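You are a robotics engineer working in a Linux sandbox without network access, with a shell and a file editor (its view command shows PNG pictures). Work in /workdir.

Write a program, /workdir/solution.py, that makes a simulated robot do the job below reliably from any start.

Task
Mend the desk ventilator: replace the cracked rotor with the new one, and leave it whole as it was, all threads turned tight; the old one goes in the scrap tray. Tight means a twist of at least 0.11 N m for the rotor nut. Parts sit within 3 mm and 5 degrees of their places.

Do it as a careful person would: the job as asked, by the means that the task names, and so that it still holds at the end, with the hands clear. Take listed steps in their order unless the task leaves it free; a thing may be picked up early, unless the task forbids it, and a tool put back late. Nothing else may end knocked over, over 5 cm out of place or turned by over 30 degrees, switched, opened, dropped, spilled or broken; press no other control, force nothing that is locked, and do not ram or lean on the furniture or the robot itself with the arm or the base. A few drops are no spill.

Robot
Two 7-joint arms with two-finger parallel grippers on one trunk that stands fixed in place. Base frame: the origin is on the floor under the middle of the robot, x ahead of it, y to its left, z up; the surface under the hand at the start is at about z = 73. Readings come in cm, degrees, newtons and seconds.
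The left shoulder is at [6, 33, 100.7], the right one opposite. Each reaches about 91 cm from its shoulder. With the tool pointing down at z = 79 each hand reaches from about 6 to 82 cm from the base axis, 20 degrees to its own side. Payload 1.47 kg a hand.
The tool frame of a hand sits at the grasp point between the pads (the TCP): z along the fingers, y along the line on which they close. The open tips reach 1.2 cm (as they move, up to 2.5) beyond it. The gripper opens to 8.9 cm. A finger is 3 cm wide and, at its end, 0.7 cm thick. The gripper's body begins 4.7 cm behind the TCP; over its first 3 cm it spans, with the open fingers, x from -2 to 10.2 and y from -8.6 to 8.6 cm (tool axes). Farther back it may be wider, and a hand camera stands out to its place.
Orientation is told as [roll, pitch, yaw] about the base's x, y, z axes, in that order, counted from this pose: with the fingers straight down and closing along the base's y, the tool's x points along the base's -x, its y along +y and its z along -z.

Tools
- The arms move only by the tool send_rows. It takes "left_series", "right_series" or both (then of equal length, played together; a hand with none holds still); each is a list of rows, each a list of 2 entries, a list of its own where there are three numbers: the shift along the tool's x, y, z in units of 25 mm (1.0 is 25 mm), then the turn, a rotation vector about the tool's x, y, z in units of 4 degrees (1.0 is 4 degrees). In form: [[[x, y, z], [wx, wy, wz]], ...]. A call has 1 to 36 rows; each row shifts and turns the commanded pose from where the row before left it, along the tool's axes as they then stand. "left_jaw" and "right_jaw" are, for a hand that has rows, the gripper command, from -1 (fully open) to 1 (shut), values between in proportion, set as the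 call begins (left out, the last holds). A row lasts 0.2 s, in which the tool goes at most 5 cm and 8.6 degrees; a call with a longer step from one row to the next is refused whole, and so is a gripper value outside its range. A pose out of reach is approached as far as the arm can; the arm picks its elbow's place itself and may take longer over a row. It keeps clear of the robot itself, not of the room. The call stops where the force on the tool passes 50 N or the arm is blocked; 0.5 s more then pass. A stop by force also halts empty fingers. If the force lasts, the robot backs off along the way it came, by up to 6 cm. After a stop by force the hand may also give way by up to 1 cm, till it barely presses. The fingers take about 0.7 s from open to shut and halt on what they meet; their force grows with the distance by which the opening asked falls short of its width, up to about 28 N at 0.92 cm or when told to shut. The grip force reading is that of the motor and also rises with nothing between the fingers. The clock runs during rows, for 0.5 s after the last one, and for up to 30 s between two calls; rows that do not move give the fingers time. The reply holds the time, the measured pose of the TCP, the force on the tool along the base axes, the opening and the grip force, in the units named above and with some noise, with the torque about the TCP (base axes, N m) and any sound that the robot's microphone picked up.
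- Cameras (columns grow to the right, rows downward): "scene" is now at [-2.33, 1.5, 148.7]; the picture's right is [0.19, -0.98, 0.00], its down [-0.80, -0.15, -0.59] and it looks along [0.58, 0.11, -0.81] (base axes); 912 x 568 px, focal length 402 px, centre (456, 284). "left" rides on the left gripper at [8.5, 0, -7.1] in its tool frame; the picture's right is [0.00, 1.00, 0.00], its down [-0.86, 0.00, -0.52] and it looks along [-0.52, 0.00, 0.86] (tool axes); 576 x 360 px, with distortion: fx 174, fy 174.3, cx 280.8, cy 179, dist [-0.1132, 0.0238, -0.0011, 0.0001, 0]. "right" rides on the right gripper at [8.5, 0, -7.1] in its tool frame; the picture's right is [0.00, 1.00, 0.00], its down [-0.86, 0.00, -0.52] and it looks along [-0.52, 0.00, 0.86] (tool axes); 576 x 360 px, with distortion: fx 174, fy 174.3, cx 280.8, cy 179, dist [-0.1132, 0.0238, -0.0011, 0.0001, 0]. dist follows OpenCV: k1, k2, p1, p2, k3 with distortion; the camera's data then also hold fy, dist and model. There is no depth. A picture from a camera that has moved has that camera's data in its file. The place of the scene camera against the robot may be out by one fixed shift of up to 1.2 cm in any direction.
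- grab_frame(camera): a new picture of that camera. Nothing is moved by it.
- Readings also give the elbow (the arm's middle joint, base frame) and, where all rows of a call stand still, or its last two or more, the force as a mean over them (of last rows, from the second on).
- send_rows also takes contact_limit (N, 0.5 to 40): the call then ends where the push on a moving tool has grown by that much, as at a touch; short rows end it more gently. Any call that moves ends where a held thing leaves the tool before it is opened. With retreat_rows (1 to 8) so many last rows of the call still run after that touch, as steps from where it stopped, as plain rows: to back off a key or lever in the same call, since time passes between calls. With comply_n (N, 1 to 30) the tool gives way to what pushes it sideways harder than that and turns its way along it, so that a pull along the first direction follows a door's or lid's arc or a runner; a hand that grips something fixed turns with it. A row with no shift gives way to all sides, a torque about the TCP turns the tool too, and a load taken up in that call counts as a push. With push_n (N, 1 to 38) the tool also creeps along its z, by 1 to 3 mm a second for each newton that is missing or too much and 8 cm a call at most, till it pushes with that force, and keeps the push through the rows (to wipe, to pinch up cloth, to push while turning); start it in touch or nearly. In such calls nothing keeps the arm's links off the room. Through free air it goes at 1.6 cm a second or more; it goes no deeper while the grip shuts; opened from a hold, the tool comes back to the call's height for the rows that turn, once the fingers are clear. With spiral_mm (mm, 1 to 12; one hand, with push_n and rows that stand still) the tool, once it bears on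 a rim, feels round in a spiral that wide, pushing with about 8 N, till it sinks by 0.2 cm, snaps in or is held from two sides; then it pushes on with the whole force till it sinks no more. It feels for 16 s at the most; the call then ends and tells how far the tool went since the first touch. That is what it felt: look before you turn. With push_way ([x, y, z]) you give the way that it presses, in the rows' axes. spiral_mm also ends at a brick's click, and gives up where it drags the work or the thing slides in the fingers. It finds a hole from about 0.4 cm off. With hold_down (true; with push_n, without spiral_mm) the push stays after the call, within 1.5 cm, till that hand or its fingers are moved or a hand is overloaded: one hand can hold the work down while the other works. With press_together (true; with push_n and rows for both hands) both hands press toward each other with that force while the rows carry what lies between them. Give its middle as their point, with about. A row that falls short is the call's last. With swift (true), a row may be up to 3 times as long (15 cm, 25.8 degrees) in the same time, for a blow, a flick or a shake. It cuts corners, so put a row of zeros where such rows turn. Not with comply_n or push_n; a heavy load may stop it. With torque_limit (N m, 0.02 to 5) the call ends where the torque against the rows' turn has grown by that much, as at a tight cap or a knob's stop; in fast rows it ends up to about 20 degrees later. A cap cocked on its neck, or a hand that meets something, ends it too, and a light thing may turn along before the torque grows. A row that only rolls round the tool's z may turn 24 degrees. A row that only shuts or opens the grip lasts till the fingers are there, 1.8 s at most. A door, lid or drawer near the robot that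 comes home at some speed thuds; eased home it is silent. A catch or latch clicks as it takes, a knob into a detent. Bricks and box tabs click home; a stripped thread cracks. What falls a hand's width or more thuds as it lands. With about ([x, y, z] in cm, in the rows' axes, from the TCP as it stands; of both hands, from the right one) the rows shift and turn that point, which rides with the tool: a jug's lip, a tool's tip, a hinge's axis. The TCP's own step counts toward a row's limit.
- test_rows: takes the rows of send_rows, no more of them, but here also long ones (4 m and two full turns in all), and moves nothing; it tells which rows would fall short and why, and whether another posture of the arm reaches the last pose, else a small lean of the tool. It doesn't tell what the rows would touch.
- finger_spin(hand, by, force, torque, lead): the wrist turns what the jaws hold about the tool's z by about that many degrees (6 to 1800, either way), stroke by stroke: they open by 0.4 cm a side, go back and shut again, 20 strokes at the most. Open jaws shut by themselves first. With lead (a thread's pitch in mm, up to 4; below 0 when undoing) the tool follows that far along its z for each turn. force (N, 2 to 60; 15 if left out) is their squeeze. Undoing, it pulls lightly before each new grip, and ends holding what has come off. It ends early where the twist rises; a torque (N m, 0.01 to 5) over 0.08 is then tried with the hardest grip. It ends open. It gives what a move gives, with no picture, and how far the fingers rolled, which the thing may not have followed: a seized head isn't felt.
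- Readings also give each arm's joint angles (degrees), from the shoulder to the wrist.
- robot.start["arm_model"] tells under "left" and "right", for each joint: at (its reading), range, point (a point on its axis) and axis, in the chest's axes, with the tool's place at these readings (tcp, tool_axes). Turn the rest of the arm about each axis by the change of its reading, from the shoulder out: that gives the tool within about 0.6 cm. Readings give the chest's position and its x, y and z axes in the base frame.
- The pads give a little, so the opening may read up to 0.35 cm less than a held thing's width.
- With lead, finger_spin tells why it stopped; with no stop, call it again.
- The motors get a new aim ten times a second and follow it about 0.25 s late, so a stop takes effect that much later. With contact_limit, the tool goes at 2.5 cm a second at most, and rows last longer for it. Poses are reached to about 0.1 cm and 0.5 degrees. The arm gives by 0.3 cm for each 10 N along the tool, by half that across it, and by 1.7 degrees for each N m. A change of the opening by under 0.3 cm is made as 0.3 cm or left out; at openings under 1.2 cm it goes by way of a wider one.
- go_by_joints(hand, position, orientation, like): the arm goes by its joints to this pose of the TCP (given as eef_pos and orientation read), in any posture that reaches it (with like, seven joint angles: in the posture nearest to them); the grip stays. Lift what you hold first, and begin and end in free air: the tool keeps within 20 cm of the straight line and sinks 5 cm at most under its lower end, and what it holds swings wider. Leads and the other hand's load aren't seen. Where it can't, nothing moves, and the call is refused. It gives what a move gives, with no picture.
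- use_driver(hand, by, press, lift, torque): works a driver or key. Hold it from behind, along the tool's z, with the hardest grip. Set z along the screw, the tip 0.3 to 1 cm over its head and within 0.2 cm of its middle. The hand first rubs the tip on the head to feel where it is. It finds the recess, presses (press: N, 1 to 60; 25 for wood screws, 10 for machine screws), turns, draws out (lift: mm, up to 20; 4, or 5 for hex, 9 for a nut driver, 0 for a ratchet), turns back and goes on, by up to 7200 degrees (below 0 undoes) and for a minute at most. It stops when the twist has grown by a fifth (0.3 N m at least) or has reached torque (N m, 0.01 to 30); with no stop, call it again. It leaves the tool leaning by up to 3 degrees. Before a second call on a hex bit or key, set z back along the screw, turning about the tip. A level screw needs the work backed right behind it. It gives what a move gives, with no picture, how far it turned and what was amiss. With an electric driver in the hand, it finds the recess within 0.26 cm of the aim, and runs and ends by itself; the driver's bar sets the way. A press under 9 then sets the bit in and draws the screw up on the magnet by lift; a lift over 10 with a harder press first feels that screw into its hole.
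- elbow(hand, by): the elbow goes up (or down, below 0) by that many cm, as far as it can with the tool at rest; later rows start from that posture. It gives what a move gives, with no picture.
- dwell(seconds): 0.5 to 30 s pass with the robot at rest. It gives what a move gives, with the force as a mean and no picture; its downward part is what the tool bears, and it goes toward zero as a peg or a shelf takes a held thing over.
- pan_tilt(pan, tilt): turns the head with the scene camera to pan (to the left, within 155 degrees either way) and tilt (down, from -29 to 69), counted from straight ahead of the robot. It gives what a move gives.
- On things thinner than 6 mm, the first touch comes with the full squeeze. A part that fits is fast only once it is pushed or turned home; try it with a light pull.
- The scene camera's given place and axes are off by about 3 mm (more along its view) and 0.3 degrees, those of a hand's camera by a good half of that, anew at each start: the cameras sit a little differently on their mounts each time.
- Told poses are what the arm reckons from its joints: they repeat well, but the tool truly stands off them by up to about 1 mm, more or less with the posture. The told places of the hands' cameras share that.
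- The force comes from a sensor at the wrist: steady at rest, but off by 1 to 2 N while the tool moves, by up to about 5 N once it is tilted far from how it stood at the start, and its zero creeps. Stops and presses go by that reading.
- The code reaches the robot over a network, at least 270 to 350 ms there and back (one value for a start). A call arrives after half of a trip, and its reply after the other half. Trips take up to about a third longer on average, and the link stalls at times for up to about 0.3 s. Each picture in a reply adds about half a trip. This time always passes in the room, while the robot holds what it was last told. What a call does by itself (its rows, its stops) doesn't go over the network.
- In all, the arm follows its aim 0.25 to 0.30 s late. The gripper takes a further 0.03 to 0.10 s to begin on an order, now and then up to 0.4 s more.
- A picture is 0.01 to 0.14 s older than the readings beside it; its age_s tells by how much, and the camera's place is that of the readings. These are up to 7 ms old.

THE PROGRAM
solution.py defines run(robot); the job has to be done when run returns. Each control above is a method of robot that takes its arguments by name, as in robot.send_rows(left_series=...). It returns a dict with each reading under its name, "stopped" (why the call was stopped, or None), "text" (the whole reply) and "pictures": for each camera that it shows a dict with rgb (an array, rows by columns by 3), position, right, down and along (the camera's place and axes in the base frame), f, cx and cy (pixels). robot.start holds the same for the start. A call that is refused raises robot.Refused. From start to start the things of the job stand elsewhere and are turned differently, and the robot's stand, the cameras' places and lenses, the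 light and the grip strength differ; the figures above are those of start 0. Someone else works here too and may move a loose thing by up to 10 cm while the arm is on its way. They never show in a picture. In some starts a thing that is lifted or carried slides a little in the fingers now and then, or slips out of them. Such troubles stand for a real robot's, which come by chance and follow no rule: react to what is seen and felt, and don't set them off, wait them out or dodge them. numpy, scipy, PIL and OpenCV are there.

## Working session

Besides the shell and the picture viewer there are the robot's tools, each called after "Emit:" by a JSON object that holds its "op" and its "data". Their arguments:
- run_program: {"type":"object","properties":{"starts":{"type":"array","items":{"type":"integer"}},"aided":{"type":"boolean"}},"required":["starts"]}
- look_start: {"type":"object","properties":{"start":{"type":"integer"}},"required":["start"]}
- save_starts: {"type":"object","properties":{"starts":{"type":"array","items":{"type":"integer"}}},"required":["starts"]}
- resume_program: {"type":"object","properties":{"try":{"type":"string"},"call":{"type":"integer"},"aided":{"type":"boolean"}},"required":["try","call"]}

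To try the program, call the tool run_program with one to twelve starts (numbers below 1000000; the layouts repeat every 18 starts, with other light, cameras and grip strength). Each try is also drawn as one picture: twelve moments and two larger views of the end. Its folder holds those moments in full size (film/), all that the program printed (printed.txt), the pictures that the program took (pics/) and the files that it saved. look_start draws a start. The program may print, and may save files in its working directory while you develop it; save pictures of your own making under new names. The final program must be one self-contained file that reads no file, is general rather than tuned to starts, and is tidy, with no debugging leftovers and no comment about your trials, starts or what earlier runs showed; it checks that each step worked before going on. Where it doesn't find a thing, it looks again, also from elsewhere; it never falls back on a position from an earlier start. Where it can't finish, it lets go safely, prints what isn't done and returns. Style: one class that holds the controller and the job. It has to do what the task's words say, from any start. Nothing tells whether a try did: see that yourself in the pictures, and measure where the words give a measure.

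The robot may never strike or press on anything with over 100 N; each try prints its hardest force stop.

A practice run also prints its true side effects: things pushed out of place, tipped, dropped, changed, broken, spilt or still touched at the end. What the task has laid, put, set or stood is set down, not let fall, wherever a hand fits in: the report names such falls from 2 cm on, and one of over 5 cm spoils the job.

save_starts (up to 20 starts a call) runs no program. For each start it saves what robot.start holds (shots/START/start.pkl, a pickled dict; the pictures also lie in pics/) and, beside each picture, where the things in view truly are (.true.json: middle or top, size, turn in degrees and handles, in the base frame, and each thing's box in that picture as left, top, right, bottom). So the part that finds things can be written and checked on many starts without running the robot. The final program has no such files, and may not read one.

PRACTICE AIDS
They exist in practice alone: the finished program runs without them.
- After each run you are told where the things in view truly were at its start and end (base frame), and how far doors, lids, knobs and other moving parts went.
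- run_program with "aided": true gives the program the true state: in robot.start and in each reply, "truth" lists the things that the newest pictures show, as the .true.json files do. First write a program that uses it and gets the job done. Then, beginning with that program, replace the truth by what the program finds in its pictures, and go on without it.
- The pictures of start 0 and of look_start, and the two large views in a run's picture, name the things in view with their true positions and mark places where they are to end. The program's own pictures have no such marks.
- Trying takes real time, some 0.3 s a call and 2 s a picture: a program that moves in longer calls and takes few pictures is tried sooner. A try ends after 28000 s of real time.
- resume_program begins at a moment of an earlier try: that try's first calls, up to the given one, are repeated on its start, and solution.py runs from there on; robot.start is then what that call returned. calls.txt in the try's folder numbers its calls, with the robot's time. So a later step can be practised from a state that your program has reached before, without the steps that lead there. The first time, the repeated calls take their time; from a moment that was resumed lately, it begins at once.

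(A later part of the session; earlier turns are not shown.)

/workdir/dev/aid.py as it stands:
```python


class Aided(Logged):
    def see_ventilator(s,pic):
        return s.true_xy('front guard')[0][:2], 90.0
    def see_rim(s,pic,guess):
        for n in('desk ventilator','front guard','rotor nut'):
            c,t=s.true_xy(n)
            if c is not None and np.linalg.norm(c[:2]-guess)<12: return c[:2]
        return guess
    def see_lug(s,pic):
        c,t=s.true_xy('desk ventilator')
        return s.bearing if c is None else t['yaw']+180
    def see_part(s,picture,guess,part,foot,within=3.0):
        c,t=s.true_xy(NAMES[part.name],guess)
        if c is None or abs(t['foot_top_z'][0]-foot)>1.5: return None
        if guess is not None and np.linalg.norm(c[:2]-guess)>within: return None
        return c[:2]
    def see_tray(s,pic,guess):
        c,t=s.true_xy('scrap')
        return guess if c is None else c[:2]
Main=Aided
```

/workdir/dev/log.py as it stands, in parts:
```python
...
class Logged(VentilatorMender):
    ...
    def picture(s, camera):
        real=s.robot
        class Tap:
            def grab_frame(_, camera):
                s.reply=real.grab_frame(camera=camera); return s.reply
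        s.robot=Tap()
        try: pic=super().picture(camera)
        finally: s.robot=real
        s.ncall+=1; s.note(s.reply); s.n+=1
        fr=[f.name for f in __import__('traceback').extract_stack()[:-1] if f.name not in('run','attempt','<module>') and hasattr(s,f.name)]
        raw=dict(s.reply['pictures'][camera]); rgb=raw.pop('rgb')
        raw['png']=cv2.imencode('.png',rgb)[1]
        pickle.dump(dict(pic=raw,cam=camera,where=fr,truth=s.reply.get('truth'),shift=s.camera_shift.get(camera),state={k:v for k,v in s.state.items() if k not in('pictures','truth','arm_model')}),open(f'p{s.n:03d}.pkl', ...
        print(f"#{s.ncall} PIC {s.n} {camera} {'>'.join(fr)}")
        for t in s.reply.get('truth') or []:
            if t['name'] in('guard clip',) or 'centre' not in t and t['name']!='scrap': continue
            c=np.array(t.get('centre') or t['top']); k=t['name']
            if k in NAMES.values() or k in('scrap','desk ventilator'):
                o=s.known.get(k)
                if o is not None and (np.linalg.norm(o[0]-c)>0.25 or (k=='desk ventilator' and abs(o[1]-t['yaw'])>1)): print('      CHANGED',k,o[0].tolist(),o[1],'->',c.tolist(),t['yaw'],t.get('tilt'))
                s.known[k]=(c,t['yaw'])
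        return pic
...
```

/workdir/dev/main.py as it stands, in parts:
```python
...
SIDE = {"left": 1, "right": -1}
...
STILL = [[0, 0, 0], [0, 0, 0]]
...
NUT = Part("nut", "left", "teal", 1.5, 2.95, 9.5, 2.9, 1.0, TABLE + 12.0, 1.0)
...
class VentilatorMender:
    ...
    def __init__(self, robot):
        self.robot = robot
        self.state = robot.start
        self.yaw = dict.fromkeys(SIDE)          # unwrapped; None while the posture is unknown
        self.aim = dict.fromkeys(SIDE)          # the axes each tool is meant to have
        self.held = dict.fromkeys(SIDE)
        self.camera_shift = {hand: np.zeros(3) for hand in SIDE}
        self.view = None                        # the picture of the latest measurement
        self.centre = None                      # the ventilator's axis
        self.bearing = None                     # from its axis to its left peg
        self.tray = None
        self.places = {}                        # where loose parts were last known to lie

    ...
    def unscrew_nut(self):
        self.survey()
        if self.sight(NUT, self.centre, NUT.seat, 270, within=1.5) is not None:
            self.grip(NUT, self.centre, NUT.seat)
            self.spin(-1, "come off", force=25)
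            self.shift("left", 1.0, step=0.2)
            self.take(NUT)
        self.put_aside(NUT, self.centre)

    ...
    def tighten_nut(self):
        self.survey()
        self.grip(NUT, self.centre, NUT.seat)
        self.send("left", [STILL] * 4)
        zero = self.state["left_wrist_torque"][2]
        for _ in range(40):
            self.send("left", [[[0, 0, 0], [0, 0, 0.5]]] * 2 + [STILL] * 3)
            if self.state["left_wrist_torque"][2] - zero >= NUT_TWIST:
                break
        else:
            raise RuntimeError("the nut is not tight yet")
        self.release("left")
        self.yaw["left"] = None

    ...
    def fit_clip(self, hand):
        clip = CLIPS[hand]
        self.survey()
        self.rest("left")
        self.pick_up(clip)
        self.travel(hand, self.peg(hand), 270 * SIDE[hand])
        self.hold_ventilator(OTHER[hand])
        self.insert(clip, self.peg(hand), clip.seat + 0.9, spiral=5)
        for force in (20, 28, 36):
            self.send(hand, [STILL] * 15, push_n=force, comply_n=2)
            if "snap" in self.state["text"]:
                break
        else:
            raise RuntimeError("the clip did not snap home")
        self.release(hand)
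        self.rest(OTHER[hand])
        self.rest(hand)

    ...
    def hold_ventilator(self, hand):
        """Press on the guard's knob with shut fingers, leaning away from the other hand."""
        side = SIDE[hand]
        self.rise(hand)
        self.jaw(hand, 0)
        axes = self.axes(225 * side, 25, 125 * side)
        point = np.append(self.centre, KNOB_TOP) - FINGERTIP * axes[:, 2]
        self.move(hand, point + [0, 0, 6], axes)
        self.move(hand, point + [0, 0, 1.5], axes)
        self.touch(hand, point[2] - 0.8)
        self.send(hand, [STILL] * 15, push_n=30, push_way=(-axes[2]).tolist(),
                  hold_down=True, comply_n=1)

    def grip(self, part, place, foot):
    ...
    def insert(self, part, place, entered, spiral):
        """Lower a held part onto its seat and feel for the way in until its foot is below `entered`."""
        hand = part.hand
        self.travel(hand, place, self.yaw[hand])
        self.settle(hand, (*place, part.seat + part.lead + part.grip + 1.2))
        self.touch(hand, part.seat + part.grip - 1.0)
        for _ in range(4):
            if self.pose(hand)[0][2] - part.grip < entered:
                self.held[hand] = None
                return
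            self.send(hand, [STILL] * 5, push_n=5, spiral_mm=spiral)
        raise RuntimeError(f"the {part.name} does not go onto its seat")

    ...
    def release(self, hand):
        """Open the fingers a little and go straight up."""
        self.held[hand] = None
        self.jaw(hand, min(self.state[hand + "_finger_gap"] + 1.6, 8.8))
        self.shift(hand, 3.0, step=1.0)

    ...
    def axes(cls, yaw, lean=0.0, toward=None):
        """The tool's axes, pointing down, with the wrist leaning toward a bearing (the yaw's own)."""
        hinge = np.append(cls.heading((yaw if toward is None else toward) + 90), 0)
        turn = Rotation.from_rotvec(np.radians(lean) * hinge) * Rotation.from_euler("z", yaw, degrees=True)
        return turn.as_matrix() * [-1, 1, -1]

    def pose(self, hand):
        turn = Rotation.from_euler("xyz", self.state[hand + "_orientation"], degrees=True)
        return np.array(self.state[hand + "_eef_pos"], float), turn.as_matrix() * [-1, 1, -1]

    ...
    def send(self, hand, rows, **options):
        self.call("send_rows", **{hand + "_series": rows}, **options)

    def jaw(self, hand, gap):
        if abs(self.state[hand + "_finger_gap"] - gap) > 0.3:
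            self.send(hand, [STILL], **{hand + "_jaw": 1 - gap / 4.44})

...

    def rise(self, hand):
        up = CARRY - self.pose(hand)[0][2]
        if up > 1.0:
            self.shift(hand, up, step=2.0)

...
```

Emit:
{"op": "run_program", "data": {"starts": [0,15,7], "aided": true}}

```text
start 0: the program ran to its end; ended at 1062 s after 328 calls; force stops 0; side effects: none; picture: runs/025_start0/film.png
truly, at the start (base frame, cm): new rotor middle [38.2, 9.9, 74.4], turned 17.0 degrees; front guard middle [59.0, -2.0, 87.9], turned -90.0 degrees; rotor nut middle [59.0, -2.0, 86.0], turned -90.0 degrees; guard clip middle [59.0, 8.8, 87.2], turned -90.0 degrees; guard clip middle [59.0, -12.8, 87.2], turned -90.0 degrees; cracked rotor middle [59.0, -2.6, 83.6], turned -90.0 degrees; scrap top [71.0, 25.2, 73.4], turned -70.0 degrees; herring can middle [53.7, -26.3, 77.8], turned -56.0 degrees; desk ventilator middle [59.0, -2.0, 80.1], turned -90.0 degrees
truly, at the end (base frame, cm): new rotor middle [59.3, -2.0, 83.6], turned 14.0 degrees; front guard middle [58.7, -2.1, 87.9], turned 178.0 degrees; rotor nut middle [58.7, -2.1, 86.1], turned -130.0 degrees; guard clip middle [59.2, 8.7, 87.2], turned -92.0 degrees; guard clip middle [58.3, -12.9, 87.2], turned -92.0 degrees; cracked rotor middle [71.4, 24.6, 74.8], turned -63.0 degrees; scrap top [71.0, 25.2, 73.4], turned -70.0 degrees; tomato paste can middle [53.7, -34.6, 77.8], turned -73.0 degrees; herring can middle [53.7, -26.3, 77.8], turned -56.0 degrees; tomato paste can middle [62.0, -34.6, 77.8], turned -88.0 degrees; divider middle [64.0, -42.7, 78.2], turned -90.0 degrees; divider middle [64.0, -45.5, 78.2], turned -90.0 degrees; divider middle [64.0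, -48.3, 78.2], turned -90.0 degrees; tomato paste can middle [62.0, -26.3, 77.8], turned -100.0 degrees; divider block middle [64.0, -45.5, 74.2], turned 0.0 degrees; card tray middle [62.0, -30.5, 74.7], turned -90.0 degrees
-0.04,2.13] tilt 0 ['TOUCH']
#313 1027.2 fit_clip>insert r {'push_n': 5,'spiral_mm': 5} p=[58.65,-12.91,89.39] o=[-0.6,-0.3,90.0] F=[-1.3,-0.9,0.4] Tz=0.0 gap=2.16 J=[5,22,18,101,-8,57,116] inhand [-0.1,-0.03,2.09] tilt 1 ['the right tool went since the first touch: [-0.02,-0.2,-1.03]','stopped in row 5 (right hand): it sank and bears again,or is held from two sides; the commanded pose is now t']
#314 1031.1 fit_clip r {'push_n': 20} p=[58.68,-12.92,89.34] o=[-0.8,-0.6,90.1] F=[-2.3,-2.2,20.7] Tz=0.0 gap=2.16 J=[5,22,18,102,-8,56,116] 
#315 1035.1 fit_clip r {'push_n': 28} p=[58.63,-12.93,89.33] o=[-1.5,-0.8,90.1] F=[-1.4,-1.6,27.9] Tz=0.0 gap=2.16 J=[5,22,18,103,-8,55,116] 
#316 1039.0 fit_clip r {'push_n': 36} p=[58.63,-12.95,88.91] o=[-1.9,-1.0,90.1] F=[-1.8,-1.3,35.6] Tz=-0.02 gap=2.16 J=[5,22,18,104,-8,54,116] ['heard: snap']
#317 1041.2 fit_clip>release>jaw r  p=[58.63,-12.95,88.91] o=[-1.9,-0.9,90.1] F=[-0.3,-0.5,-0.2] Tz=0.0 gap=3.73 J=[6,22,17,104,-8,54,116] 
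#318 1043.6 fit_clip>release>shift r  p=[57.94,-13.25,89.12] o=[0.3,-0.3,90.1] F=[-0.3,-1.0,-0.1] Tz=0.0 gap=3.73 J=[6,22,17,103,-7,57,115] 
#319 1045.2 fit_clip>rest>rise>shift l  p=[57.93,-0.97,92.82] o=[26.8,-1.4,-136.1] F=[2.6,-3.0,6.6] Tz=-0.01 gap=0.0 J=[22,16,10,113,12,26,66] 
#320 1048.5 fit_clip>rest l  p=[43.86,22.15,103.68] o=[-0.8,0.1,-89.7] F=[0.2,0.5,0.0] Tz=-0.02 gap=0.0 J=[15,-16,1,122,0,75,106] 
#321 1050.0 fit_clip>rest>rise>shift r  p=[58.0,-13.23,95.03] o=[0.3,-0.3,90.1] F=[-0.4,-0.9,0.0] Tz=-0.01 gap=3.73 J=[6,18,17,98,-5,66,114] 
#322 1053.7 fit_clip>rest r  p=[44.02,-42.02,103.97] o=[0.3,-0.3,90.1] F=[-0.5,-0.8,0.1] Tz=-0.01 gap=3.73 J=[-12,-17,-1,122,0,75,77] 
#323 1055.0 let_go>release>jaw l  p=[43.86,22.15,103.69] o=[-0.9,0.2,-89.7] F=[0.0,0.2,-0.2] Tz=-0.02 gap=1.61 J=[15,-16,1,122,0,75,106] 
#324 1056.6 let_go>release>shift l  p=[43.88,22.18,106.62] o=[-0.9,0.2,-89.8] F=[0.1,0.1,-0.2] Tz=-0.03 gap=1.61 J=[14,-16,1,117,0,80,106] 
#325 1058.0 let_go>rest l  p=[44.03,21.92,104.1] o=[-0.1,0.2,-90.3] F=[0.1,0.3,-0.1] Tz=-0.02 gap=1.61 J=[14,-16,2,121,0,75,106] 
#326 1059.3 let_go>release>jaw r  p=[43.96,-42.01,104.0] o=[0.3,-0.2,90.1] F=[-0.4,-0.8,0.1] Tz=0.0 gap=5.31 J=[-12,-17,-1,122,0,75,77] 
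#327 1060.8 let_go>release>shift r  p=[43.98,-41.98,106.95] o=[0.3,-0.2,90.1] F=[-0.8,-0.8,0.0] Tz=-0.01 gap=5.31 J=[-12,-17,-1,117,0,80,77] 
#328 1062.2 let_go>rest r  p=[44.01,-42.01,104.01] o=[-0.2,0.2,89.6] F=[-0.6,-1.1,0.2] Tz=0.0 gap=5.31 J=[-12,-17,-1,123,0,74,78] 
Done.

start 15: the program ran to its end; ended at 1254 s after 440 calls; force stops 0; side effects: none; picture: runs/025_start15/film.png
truly, at the start (base frame, cm): new rotor middle [44.1, 31.6, 74.4], turned 14.0 degrees; front guard middle [64.0, 3.0, 87.9], turned -90.0 degrees; rotor nut middle [64.0, 3.0, 86.0], turned -90.0 degrees; guard clip middle [64.0, 13.8, 87.2], turned -90.0 degrees; guard clip middle [64.0, -7.8, 87.2], turned -90.0 degrees; cracked rotor middle [64.0, 2.4, 83.6], turned -90.0 degrees; scrap top [88.3, 20.9, 73.4], turned -106.0 degrees; herring can middle [58.7, -21.4, 77.8], turned -56.0 degrees; desk ventilator middle [64.0, 3.0, 80.1], turned -90.0 degrees; tomato paste can middle [58.7, -29.7, 77.8], turned -73.0 degrees; tomato paste can middle [67.0, -21.3, 77.8], turned -100.0 degrees
truly, at the end (base frame, cm): new rotor middle [64.7, 3.2, 83.6], turned 13.0 degrees; front guard middle [64.0, 3.1, 87.9], turned -135.0 degrees; rotor nut middle [64.1, 3.0, 86.0], turned -91.0 degrees; guard clip middle [64.4, 13.8, 87.2], turned -90.0 degrees; guard clip middle [54.9, -15.2, 74.0], turned -88.0 degrees; cracked rotor middle [88.5, 20.2, 74.8], turned -74.0 degrees; scrap top [88.3, 20.9, 73.4], turned -106.0 degrees; tomato paste can middle [58.7, -29.7, 77.8], turned -73.0 degrees; herring can middle [58.7, -21.4, 77.8], turned -56.0 degrees; divider middle [69.0, -43.3, 78.2], turned -90.0 degrees; divider middle [69.0, -40.5, 78.2],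 turned -90.0 degrees; tomato paste can middle [67.0, -29.7, 77.8], turned -88.0 degrees; divider middle [69.0, -37.7, 78.2], turned -90.0 degrees; desk ventilator middle [64.1, 3.0, 80.1], turned -91.0 degrees; divider block middle [69.0, -40.5, 74.2], turned 0.0 degrees; tomato paste can middle [67.0, -21.3, 77.8], turned -100.0 degrees
right fit_clip>pick_up>find_loose>sight>measure
#424 1227.0 fit_clip>pick_up>grip>jaw r  p=[54.85,-15.29,82.17] o=[0.0,0.0,90.0] F=[0.0,-0.2,-0.7] Tz=-0.01 gap=4.25 J=[11,21,9,116,-5,44,113] 
#425 1228.4 fit_clip>pick_up>grip>settle r  p=[54.94,-15.19,78.66] o=[0.0,0.0,90.0] F=[-0.1,0.0,-0.4] Tz=-0.02 gap=4.25 J=[10,25,11,116,-7,39,115] 
#426 1230.5 fit_clip>pick_up>grip r  p=[54.94,-15.19,76.08] o=[0.0,0.0,90.0] F=[-0.1,-0.6,-0.7] Tz=-0.02 gap=4.25 J=[10,28,10,117,-8,36,116] 
#427 1231.8 fit_clip>pick_up>grip>jaw r  p=[54.91,-15.2,76.06] o=[0.0,0.0,90.0] F=[-0.2,-0.5,-0.5] Tz=-0.01 gap=3.28 J=[10,28,10,117,-8,36,116] 
Setback in 'fit the right clip': the right clip is not in the fingers
#428 1233.1 let_go>release>jaw l  p=[43.97,22.01,103.88] o=[0.1,-0.1,-90.1] F=[0.1,0.2,-0.7] Tz=0.0 gap=7.6 J=[13,-16,2,122,1,74,105] 
#429 1234.7 let_go>release>shift l  p=[43.99,22.0,106.93] o=[0.1,-0.1,-90.0] F=[-0.6,0.2,-1.0] Tz=0.0 gap=7.6 J=[13,-16,2,117,1,79,105] 
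#430 1236.0 let_go>rest l  p=[43.99,21.99,103.97] o=[0.0,-0.1,-90.1] F=[0.2,0.7,-0.3] Tz=0.0 gap=7.6 J=[13,-16,3,122,1,74,105] 
#431 1237.4 let_go>release>jaw r  p=[54.91,-15.2,76.06] o=[0.0,0.0,90.0] F=[-0.3,-0.5,-0.6] Tz=-0.02 gap=4.82 J=[10,28,10,117,-8,36,116] 
#432 1238.9 let_go>release>shift r  p=[54.87,-15.21,79.14] o=[0.0,0.0,90.0] F=[-0.1,-0.2,-0.7] Tz=-0.03 gap=4.82 J=[10,24,11,117,-7,40,115] 
#433 1241.5 let_go>rest>rise>shift r  p=[54.89,-15.18,94.91] o=[0.0,0.0,90.0] F=[-0.1,-0.2,-0.8] Tz=-0.02 gap=4.82 J=[9,11,12,107,-2,62,112] 
#434 1245.0 let_go>rest r  p=[43.99,-41.95,104.12] o=[-0.1,0.0,90.0] F=[-0.1,0.0,-0.8] Tz=-0.01 gap=4.82 J=[-6,-17,-6,122,-2,75,78] 
#435 1246.3 let_go>release>jaw l  p=[43.98,22.0,103.98] o=[0.1,-0.1,-90.1] F=[-0.2,0.0,-0.8] Tz=0.0 gap=8.78 J=[13,-16,3,122,1,74,105] 
#436 1247.9 let_go>release>shift l  p=[43.99,21.99,106.96] o=[0.1,-0.1,-90.0] F=[-0.1,0.3,-0.7] Tz=-0.01 gap=8.78 J=[13,-16,3,117,1,79,105] 
#437 1249.2 let_go>rest l  p=[44.02,22.05,104.02] o=[-0.1,-0.1,-90.1] F=[0.5,-0.1,-0.6] Tz=0.0 gap=8.78 J=[13,-16,3,122,1,75,105] 
#438 1250.6 let_go>release>jaw r  p=[44.0,-41.91,104.05] o=[0.0,0.0,90.0] F=[-0.1,-0.1,-0.9] Tz=-0.01 gap=6.44 J=[-6,-17,-6,122,-2,75,78] 
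#439 1252.2 let_go>release>shift r  p=[44.06,-41.9,107.18] o=[-0.1,0.0,90.0] F=[0.2,-0.2,-0.7] Tz=-0.01 gap=6.44 J=[-6,-17,-6,117,-2,80,78] 
#440 1253.6 let_go>rest r  p=[44.04,-42.04,103.98] o=[0.0,0.0,90.0] F=[0.0,-0.2,-0.5] Tz=-0.01 gap=6.44 J=[-6,-17,-6,122,-2,75,78] 
Not done: fit the right clip

start 7: the program ran to its end; ended at 1021 s after 338 calls; force stops 0; side effects: none; picture: runs/025_start7/film.png
truly, at the start (base frame, cm): new rotor middle [41.8, 26.5, 74.4], turned 166.0 degrees; front guard middle [64.0, 8.0, 87.9], turned -90.0 degrees; rotor nut middle [64.0, 8.0, 86.0], turned -90.0 degrees; guard clip middle [64.0, 18.8, 87.2], turned -90.0 degrees; guard clip middle [64.0, -2.8, 87.2], turned -90.0 degrees; cracked rotor middle [64.0, 7.4, 83.6], turned -90.0 degrees; scrap top [79.7, 33.5, 73.4], turned -100.0 degrees; herring can middle [58.7, -16.3, 77.8], turned -56.0 degrees; tomato paste can middle [58.7, -24.6, 77.8], turned -73.0 degrees; desk ventilator middle [64.0, 8.0, 80.1], turned -90.0 degrees; tomato paste can middle [67.0, -16.3, 77.8], turned -100.0 degrees; tomato paste can middle [67.0, -24.6, 77.8], turned -88.0 degrees
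truly, at the end (base frame, cm): new rotor middle [63.4, 8.3, 83.6], turned 167.0 degrees; front guard middle [64.0, 8.1, 87.9], turned -134.0 degrees; rotor nut middle [64.0, 8.1, 86.1], turned -72.0 degrees; guard clip middle [63.9, 18.9, 87.2], turned -90.0 degrees; guard clip middle [64.1, -2.7, 87.2], turned -90.0 degrees; cracked rotor middle [80.1, 32.9, 74.8], turned -66.0 degrees; scrap top [79.7, 33.5, 73.4], turned -100.0 degrees; tomato paste can middle [58.7, -24.6, 77.8], turned -73.0 degrees; desk ventilator middle [64.0, 8.1, 80.1], turned -89.0 degrees; divider middle [69.0, -38.3, 78.2], turned -90.0 degrees; divider middle [69.0, -35.5, 78.2], turned -90.0 degrees; divider middle [69.0, -32.7, 78.2], turned -90.0 degrees; tomato paste can middle [67.0, -24.6, 77.8], turned -88.0 degrees; divider block middle [69.0, -35.5, 74.2], turned 0.0 degrees; herring can middle [58.7, -16.3, 77.8], turned -56.0 degrees; tomato paste can middle [67.0, -16.3, 77.8], turned -100.0 degrees
8,-2.64,91.56] o=[-0.1,0.1,90.0] F=[-0.6,-0.5,0.7] Tz=-0.02 gap=2.18 J=[19,42,14,67,-10,72,122] inhand [-0.04,-0.02,2.06] tilt 0 
#324 988.6 fit_clip>insert>touch r  p=[64.13,-2.66,90.26] o=[0.0,0.1,90.0] F=[-1.8,-0.2,0.8] Tz=-0.03 gap=2.18 J=[19,42,14,69,-10,71,122] inhand [0.04,-0.07,2.06] tilt 0 ['TOUCH']
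#325 994.1 fit_clip>insert r {'push_n': 5,'spiral_mm': 5} p=[64.08,-2.71,89.41] o=[-0.9,-0.4,90.0] F=[-0.6,0.3,0.6] Tz=-0.03 gap=2.18 J=[19,41,13,72,-10,67,122] inhand [0.0,0.01,2.11] tilt 1 ['the right tool went since the first touch: [-0.09,-0.07,0.03]','stopped in row 5 (right hand): it sank and bears again,or is held from two sides; the commanded pose is now t']
#326 998.0 fit_clip r {'push_n': 20} p=[64.06,-2.67,89.26] o=[-1.3,-0.5,89.9] F=[-1.6,-0.6,19.8] Tz=-0.02 gap=2.18 J=[19,41,13,73,-10,66,123] ['heard: snap']
#327 999.7 fit_clip>release>jaw r  p=[64.13,-2.66,89.17] o=[-1.1,-0.5,89.9] F=[-0.6,-0.5,0.9] Tz=-0.03 gap=3.71 J=[19,41,13,72,-9,66,122] 
#328 1001.1 fit_clip>release>shift r  p=[63.84,-2.86,90.56] o=[-0.3,0.0,90.0] F=[-0.9,-0.2,0.3] Tz=-0.03 gap=3.71 J=[19,40,13,70,-9,70,122] 
#329 1002.5 fit_clip>rest>rise>shift l  p=[62.99,9.13,92.75] o=[26.1,-1.1,-136.2] F=[2.2,-1.9,5.1] Tz=-0.01 gap=0.0 J=[19,17,1,111,23,31,47] 
#330 1005.5 fit_clip>rest l  p=[43.85,22.03,103.71] o=[-0.5,0.2,-90.0] F=[-0.4,-0.2,0.0] Tz=0.0 gap=0.0 J=[19,-16,-2,122,-1,75,107] 
#331 1007.2 fit_clip>rest>rise>shift r  p=[63.87,-2.8,94.97] o=[-0.2,0.0,90.0] F=[-0.7,-0.6,0.5] Tz=-0.02 gap=3.71 J=[20,40,13,65,-8,77,122] 
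#332 1011.7 fit_clip>rest r  p=[44.03,-42.1,103.98] o=[0.1,-0.1,90.0] F=[-0.6,-0.4,0.6] Tz=-0.03 gap=3.71 J=[-7,-17,-6,122,-2,75,78] 
#333 1012.9 let_go>release>jaw l  p=[43.9,22.08,103.69] o=[-0.6,0.2,-90.1] F=[-0.2,-0.2,-0.3] Tz=-0.01 gap=1.6 J=[19,-16,-2,122,-1,75,107] 
#334 1014.4 let_go>release>shift l  p=[43.88,22.03,106.67] o=[-0.6,0.2,-90.1] F=[-0.5,-0.2,0.1] Tz=0.0 gap=1.6 J=[19,-16,-2,117,-1,80,107] 
#335 1015.7 let_go>rest l  p=[44.02,22.03,103.99] o=[-0.2,-0.2,-90.1] F=[-0.4,-0.3,-0.3] Tz=-0.01 gap=1.6 J=[19,-16,-2,122,0,75,106] 
#336 1017.0 let_go>release>jaw r  p=[44.07,-42.08,103.96] o=[0.2,0.0,89.9] F=[-0.6,-0.4,0.9] Tz=-0.03 gap=5.31 J=[-7,-17,-6,122,-2,75,78] 
#337 1018.4 let_go>release>shift r  p=[44.05,-42.06,106.95] o=[0.1,0.0,90.0] F=[-0.8,-0.4,0.4] Tz=-0.03 gap=5.31 J=[-7,-17,-5,117,-2,80,78] 
#338 1020.5 let_go>rest r  p=[43.97,-42.07,104.13] o=[0.1,0.0,89.9] F=[-0.6,-0.4,0.7] Tz=-0.03 gap=5.31 J=[-7,-17,-6,122,-2,75,78] 
Done.
```

```bash
cd /workdir; f(){ sed 's/ o=\[[^]]*\]//; s/ J=\[[^]]*\]//; s/the commanded pose.*//' | cut -c1-${1:-210}; }; grep -n -B4 -m1 Setback runs/025_start15/printed.txt | f; grep Setback runs/025_start15/printed.txt | uniq -c; echo; grep 'insert \|insert>touch\|spin\|tighten_nut \|scrap.*grip \|scrap.*touch\|leant' runs/025_start0/printed.txt | f 230; echo;  grep 'spin\|tighten_nut \|scrap.*grip\|scrap.*touch\|leant' runs/025_start15/printed.txt | cut -c1-220
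```

```text
80-#80 200.4 take_clip_off>rest l  p=[43.91,22.04,103.69] F=[-0.3,0.0,-0.6] Tz=0.01 gap=0.0 
81-#81 PIC 12 scene take_clip_off>put_aside>park>free_place
82-#82 204.3 take_clip_off>put_aside>park>travel r  p=[44.94,-24.05,94.9] F=[-0.1,0.1,-0.3] Tz=0.0 gap=2.16 inhand [0.04,-0.06,2.1] tilt 0 
83-#83 206.3 take_clip_off>put_aside>park>set_down r  p=[45.09,-23.88,84.17] F=[-0.5,0.0,-0.2] Tz=0.0 gap=0.0 inhand [2.99,-6.23,9.87] tilt 110 ['stopped in row 5 (right hand): the held thing left the tool; 
84:Setback in 'take the right clip off': the right clip is not in the fingers
      1 Setback in 'take the right clip off': the right clip is not in the fingers
      1 Setback in 'fit the right clip': the clip did not snap home
      4 Setback in 'fit the right clip': the right clip is not in the fingers

#127 354.1 unscrew_nut>spin l {'by': -1800} p=[59.05,-2.0,88.19] F=[0.2,-0.2,0.1] Tz=0.01 gap=4.53 ['fingers rolled: -761.0','strokes: 6']
#128 417.0 unscrew_nut>spin l {'by': -1800} p=[59.02,-1.95,88.51] F=[0.2,-0.1,0.1] Tz=0.0 gap=4.53 ['fingers rolled: -720.0','strokes: 5']
#129 480.6 unscrew_nut>spin l {'by': -1800} p=[59.03,-1.9,89.23] F=[0.1,-0.1,0.1] Tz=-0.01 gap=2.99 ['fingers rolled: -720.0','strokes: 5','stopped: it has come off its thread and is still held']
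#154 536.2 scrap_old_rotor>grip l  p=[58.92,-1.93,86.34] F=[0.0,-0.2,0.6] Tz=-0.01 gap=5.31 
#161 554.5 scrap_old_rotor>set_down>touch l  p=[71.03,25.18,77.56] F=[0.1,0.1,0.6] Tz=-0.01 gap=3.4 inhand [0.08,0.03,2.76] tilt 0 ['TOUCH']
#185 598.9 fit_new_rotor>insert>touch l  p=[58.93,-1.99,89.3] F=[0.0,0.3,0.6] Tz=0.0 gap=3.29 inhand [0.02,-0.01,2.8] tilt 0 ['TOUCH']
#186 610.3 fit_new_rotor>insert l {'push_n': 5,'spiral_mm': 4} p=[58.93,-2.0,86.46] F=[-0.1,0.2,1.2] Tz=-0.01 gap=3.29 inhand [0.02,-0.02,2.86] tilt 0 ['the left tool went since the first touch: [0.0,-0.03,0.0]','stopped in row 5 
#205 642.6 screw_nut_on>insert>touch l  p=[58.95,-2.0,88.94] F=[0.2,0.3,0.2] Tz=-0.01 gap=2.99 inhand [-0.03,-0.05,1.94] tilt 0 ['TOUCH']
#206 648.3 screw_nut_on>insert l {'push_n': 5,'spiral_mm': 3} p=[58.98,-1.98,88.59] F=[0.8,0.2,1.1] Tz=-0.02 gap=2.99 inhand [-0.07,-0.04,1.99] tilt 0 ['the left tool went since the first touch: [0.03,0.05,-0.35]','stopped in row 
#207 718.8 screw_nut_on>spin l {'by': 1800,'torque': 0.07} p=[59.0,-1.96,88.28] F=[0.3,0.1,0.5] Tz=-0.01 gap=4.49 ['fingers rolled: 1160.0','strokes: 7']
#208 784.9 screw_nut_on>spin l {'by': 1800,'torque': 0.07} p=[58.97,-1.93,88.09] F=[0.2,0.0,0.2] Tz=-0.02 gap=4.49 ['fingers rolled: 890.0','strokes: 6']
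#209 808.6 screw_nut_on>spin l {'by': 1800,'torque': 0.07} p=[58.99,-1.94,88.12] F=[0.3,0.2,-0.1] Tz=-0.01 gap=4.49 ['fingers rolled: 84.0','strokes: 3','stopped: the twist at the wrist rose to the torque asked for']
#224 839.1 tighten_nut l  p=[58.98,-2.08,87.85] F=[2.5,-0.1,0.2] Tz=-0.02 gap=2.99 
#225 841.0 tighten_nut l  p=[58.93,-2.11,87.86] F=[2.8,-2.4,-0.2] Tz=0.08 gap=2.99 
#226 842.9 tighten_nut l  p=[58.87,-2.13,87.86] F=[1.4,-2.7,0.1] Tz=0.09 gap=2.99 
#227 844.9 tighten_nut l  p=[58.85,-2.12,87.85] F=[-0.2,-2.4,0.3] Tz=0.14 gap=2.99 
#250 890.8 fit_guard>insert>touch l  p=[58.8,-2.03,91.75] F=[0.2,0.2,0.1] Tz=-0.03 gap=4.12 inhand [0.12,-0.03,3.85] tilt 0 ['TOUCH']
#277 949.6 fit_clip>insert>touch l  p=[58.98,8.84,89.95] F=[1.6,-0.2,-0.6] Tz=-0.02 gap=2.16 inhand [-0.05,-0.09,2.15] tilt 0 ['TOUCH']
#312 1021.9 fit_clip>insert>touch r  p=[58.55,-12.74,90.43] F=[-0.7,-0.8,0.1] Tz=0.01 gap=2.16 inhand [-0.03,-0.04,2.13] tilt 0 ['TOUCH']
#313 1027.2 fit_clip>insert r {'push_n': 5,'spiral_mm': 5} p=[58.65,-12.91,89.39] F=[-1.3,-0.9,0.4] Tz=0.0 gap=2.16 inhand [-0.1,-0.03,2.09] tilt 1 ['the right tool went since the first touch: [-0.02,-0.2,-1.03]','stopped in row 5

#148 392.8 unscrew_nut>spin l {'by': -1800} p=[64.0,3.0,88.07] o=[0.5,-0.5,-39.3] F=[0.1,0.1,-0.5] Tz=0.0 gap=4.54 J=[39,42,-17,73,12,66,162] ['fingers rolled: -771.0','strokes: 6']
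#149 455.6 unscrew_nut>spin l {'by': -1800} p=[63.91,3.08,88.3] o=[0.5,0.3,-39.3] F=[0.4,0.0,-0.4] Tz=0.0 gap=4.54 J=[41,42,-20,72,14,68,161] ['fingers rolled: -720.0','strokes: 5']
#150 518.0 unscrew_nut>spin l {'by': -1800} p=[63.91,3.15,89.03] o=[0.0,0.4,-38.8] F=[0.5,0.0,-0.4] Tz=0.01 gap=2.99 J=[41,42,-21,71,15,69,161] ['fingers rolled: -720.0','strokes: 5','stopped: it has come off its thread 
#173 568.3 scrap_old_rotor>grip>jaw l  p=[64.07,2.93,97.01] o=[-0.1,35.6,152.8] F=[-0.2,0.4,-0.6] Tz=-0.01 gap=5.33 J=[25,16,2,112,-3,17,2] 
#174 570.0 scrap_old_rotor>grip>settle l  p=[63.95,3.04,89.3] o=[-0.1,35.5,152.7] F=[0.3,0.3,-0.6] Tz=-0.02 gap=5.33 J=[26,23,2,116,-4,6,3] 
#175 571.2 scrap_old_rotor>grip>settle l  p=[63.95,3.04,89.3] o=[-0.1,35.5,152.7] F=[0.2,0.2,-0.4] Tz=-0.02 gap=5.33 J=[26,23,2,116,-4,6,3] 
#176 572.3 scrap_old_rotor>grip>settle l  p=[64.08,2.94,89.3] o=[-0.1,35.4,152.7] F=[0.1,-0.5,-0.6] Tz=0.04 gap=5.33 J=[26,23,2,115,-4,6,3] 
#177 574.2 scrap_old_rotor>grip l  p=[63.93,3.02,86.77] o=[-0.1,35.4,152.7] F=[0.6,0.3,-0.5] Tz=-0.04 gap=5.33 J=[26,26,1,116,-4,2,4] 
#178 576.4 scrap_old_rotor>grip>jaw l  p=[63.94,3.0,86.8] o=[-0.1,35.5,152.7] F=[0.6,0.3,-0.5] Tz=-0.04 gap=3.38 J=[26,26,1,116,-4,3,4] 
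#184 592.5 scrap_old_rotor>set_down>touch l  p=[88.37,20.8,78.04] o=[0.0,35.2,171.2] F=[0.5,0.3,0.3] Tz=-0.03 gap=3.35 J=[9,72,0,49,1,24,-1] inhand [-1.89,0.03,2.63] tilt 1 ['TOUCH']
#234 763.5 screw_nut_on>spin l {'by': 1800,'torque': 0.07} p=[64.07,3.07,88.41] o=[0.3,0.2,-30.1] F=[0.1,-0.5,-0.7] Tz=0.01 gap=4.54 J=[3,48,40,70,-30,72,-168] ['fingers rolled: 1200.0','strokes: 7']
#235 829.9 screw_nut_on>spin l {'by': 1800,'torque': 0.07} p=[63.93,3.06,88.17] o=[0.2,0.0,-20.4] F=[0.7,-0.2,-0.4] Tz=0.01 gap=4.46 J=[4,46,36,72,-27,70,-159] ['fingers rolled: 890.0','strokes: 6']
#236 852.9 screw_nut_on>spin l {'by': 1800,'torque': 0.07} p=[63.98,3.05,88.17] o=[-0.4,0.1,164.9] F=[0.5,0.1,-0.6] Tz=0.02 gap=4.46 J=[25,41,4,72,-3,67,14] ['fingers rolled: 41.0','strokes: 2','stopped: the twist at the
#250 878.2 tighten_nut l  p=[63.96,2.97,87.92] o=[-0.1,0.2,-89.8] F=[-0.6,0.4,-0.6] Tz=0.12 gap=2.92 J=[23,41,6,72,-5,67,120] 
#251 880.1 tighten_nut l  p=[63.95,2.97,87.92] o=[-0.1,0.2,-93.9] F=[0.0,-0.4,-0.3] Tz=0.12 gap=2.92 J=[23,41,7,72,-5,67,116] 
#252 882.0 tighten_nut l  p=[63.94,2.97,87.92] o=[-0.1,0.2,-97.8] F=[0.2,-0.2,-0.7] Tz=0.16 gap=2.92 J=[22,41,7,72,-6,67,113] 
#253 884.0 tighten_nut l  p=[63.94,2.97,87.92] o=[-0.1,0.2,-101.7] F=[-0.1,0.3,-0.6] Tz=0.19 gap=2.92 J=[22,42,8,72,-6,67,109] 
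#254 886.0 tighten_nut l  p=[63.94,2.97,87.91] o=[-0.2,0.2,-105.9] F=[-2.5,0.8,0.0] Tz=0.21 gap=2.92 J=[22,42,9,72,-6,67,105] 
#255 888.0 tighten_nut l  p=[64.0,3.0,87.91] o=[-0.2,0.2,-109.3] F=[1.5,-0.7,-0.7] Tz=0.42 gap=2.92 J=[21,42,9,72,-7,67,102] 
```

```bash
cd /workdir && cat > dev/ed.py <<'E'
class Ed:
    def __init__(s,f='/workdir/dev/main.py'): s.f=f; s.s=open(f).read()
    def rep(s,a,b):
        assert s.s.count(a)==1,(s.s.count(a),a); s.s=s.s.replace(a,b)
    def save(s): open(s.f,'w').write(s.s)
E
python3 - <<'E'
import sys; sys.path.insert(0,'dev')
from ed import Ed
e=Ed()
e.rep('''        self.grip(NUT, self.centre, NUT.seat)
        self.send("left", [STILL] * 4)
        zero = self.state["left_wrist_torque"][2]
''','''        self.send("left", [STILL] * 4)
        zero = self.state["left_wrist_torque"][2]
        self.grip(NUT, self.centre, NUT.seat)
''')
e.rep('(20, 28, 36)','(20, 29, 38)')
e.rep('''        self.send(hand, [STILL] * 15, push_n=30, push_way=(-axes[2]).tolist(),
                  hold_down=True, comply_n=1)
''','''        self.press(hand, 30, hold_down=True)

    def press(self, hand, force, **options):
        """Push straight down, giving way to the sides."""
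        self.pressing[hand] = force > 1
        self.send(hand, [STILL] * 15, push_n=force, push_way=(-self.pose(hand)[1][2]).tolist(),
                  comply_n=1, **options)

    def ease(self, hand):
        if self.pressing[hand]:
            self.press(hand, 1)
''')
e.rep('self.send(hand, [STILL] * 15, push_n=force, comply_n=2)','self.press(hand, force)')
e.rep('''        self.held[hand] = None
        self.jaw(hand, min''','''        self.held[hand] = None
        self.ease(hand)
        self.jaw(hand, min''')
e.rep('''    def rise(self, hand):
''','''    def rise(self, hand):
        if self.pressing[hand]:
            self.release(hand)
''')
e.rep('''        self.camera_shift = ''','''        self.pressing = dict.fromkeys(SIDE, False)
        self.camera_shift = ''')
e.save()
e=Ed('dev/log.py')
e.rep("NAMES={","""_log=open('log.txt','w'); _print=print
def print(*a):
    _print(*a,file=_log,flush=True)
    if str(a[0]).startswith(('Setback','Not done','Done')): _print(*a)
NAMES={""")
e.rep('''            if t['name'] in('guard clip',) or 'centre' not in t and t['name']!='scrap': continue
''','''            if t['name']=='guard clip':
                old=s.known.setdefault('clips',[]); c=np.array(t['centre'])
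                if not any(np.linalg.norm(o-c)<0.3 for o in old[-3:]): print('      CLIP',t['centre'],t['tilt']); old.append(c)
                continue
            if 'centre' not in t and t['name']!='scrap': continue
''')
e.save()
E
cat dev/main.py dev/log.py dev/aid.py > solution.py
```

```text
(no output)
```

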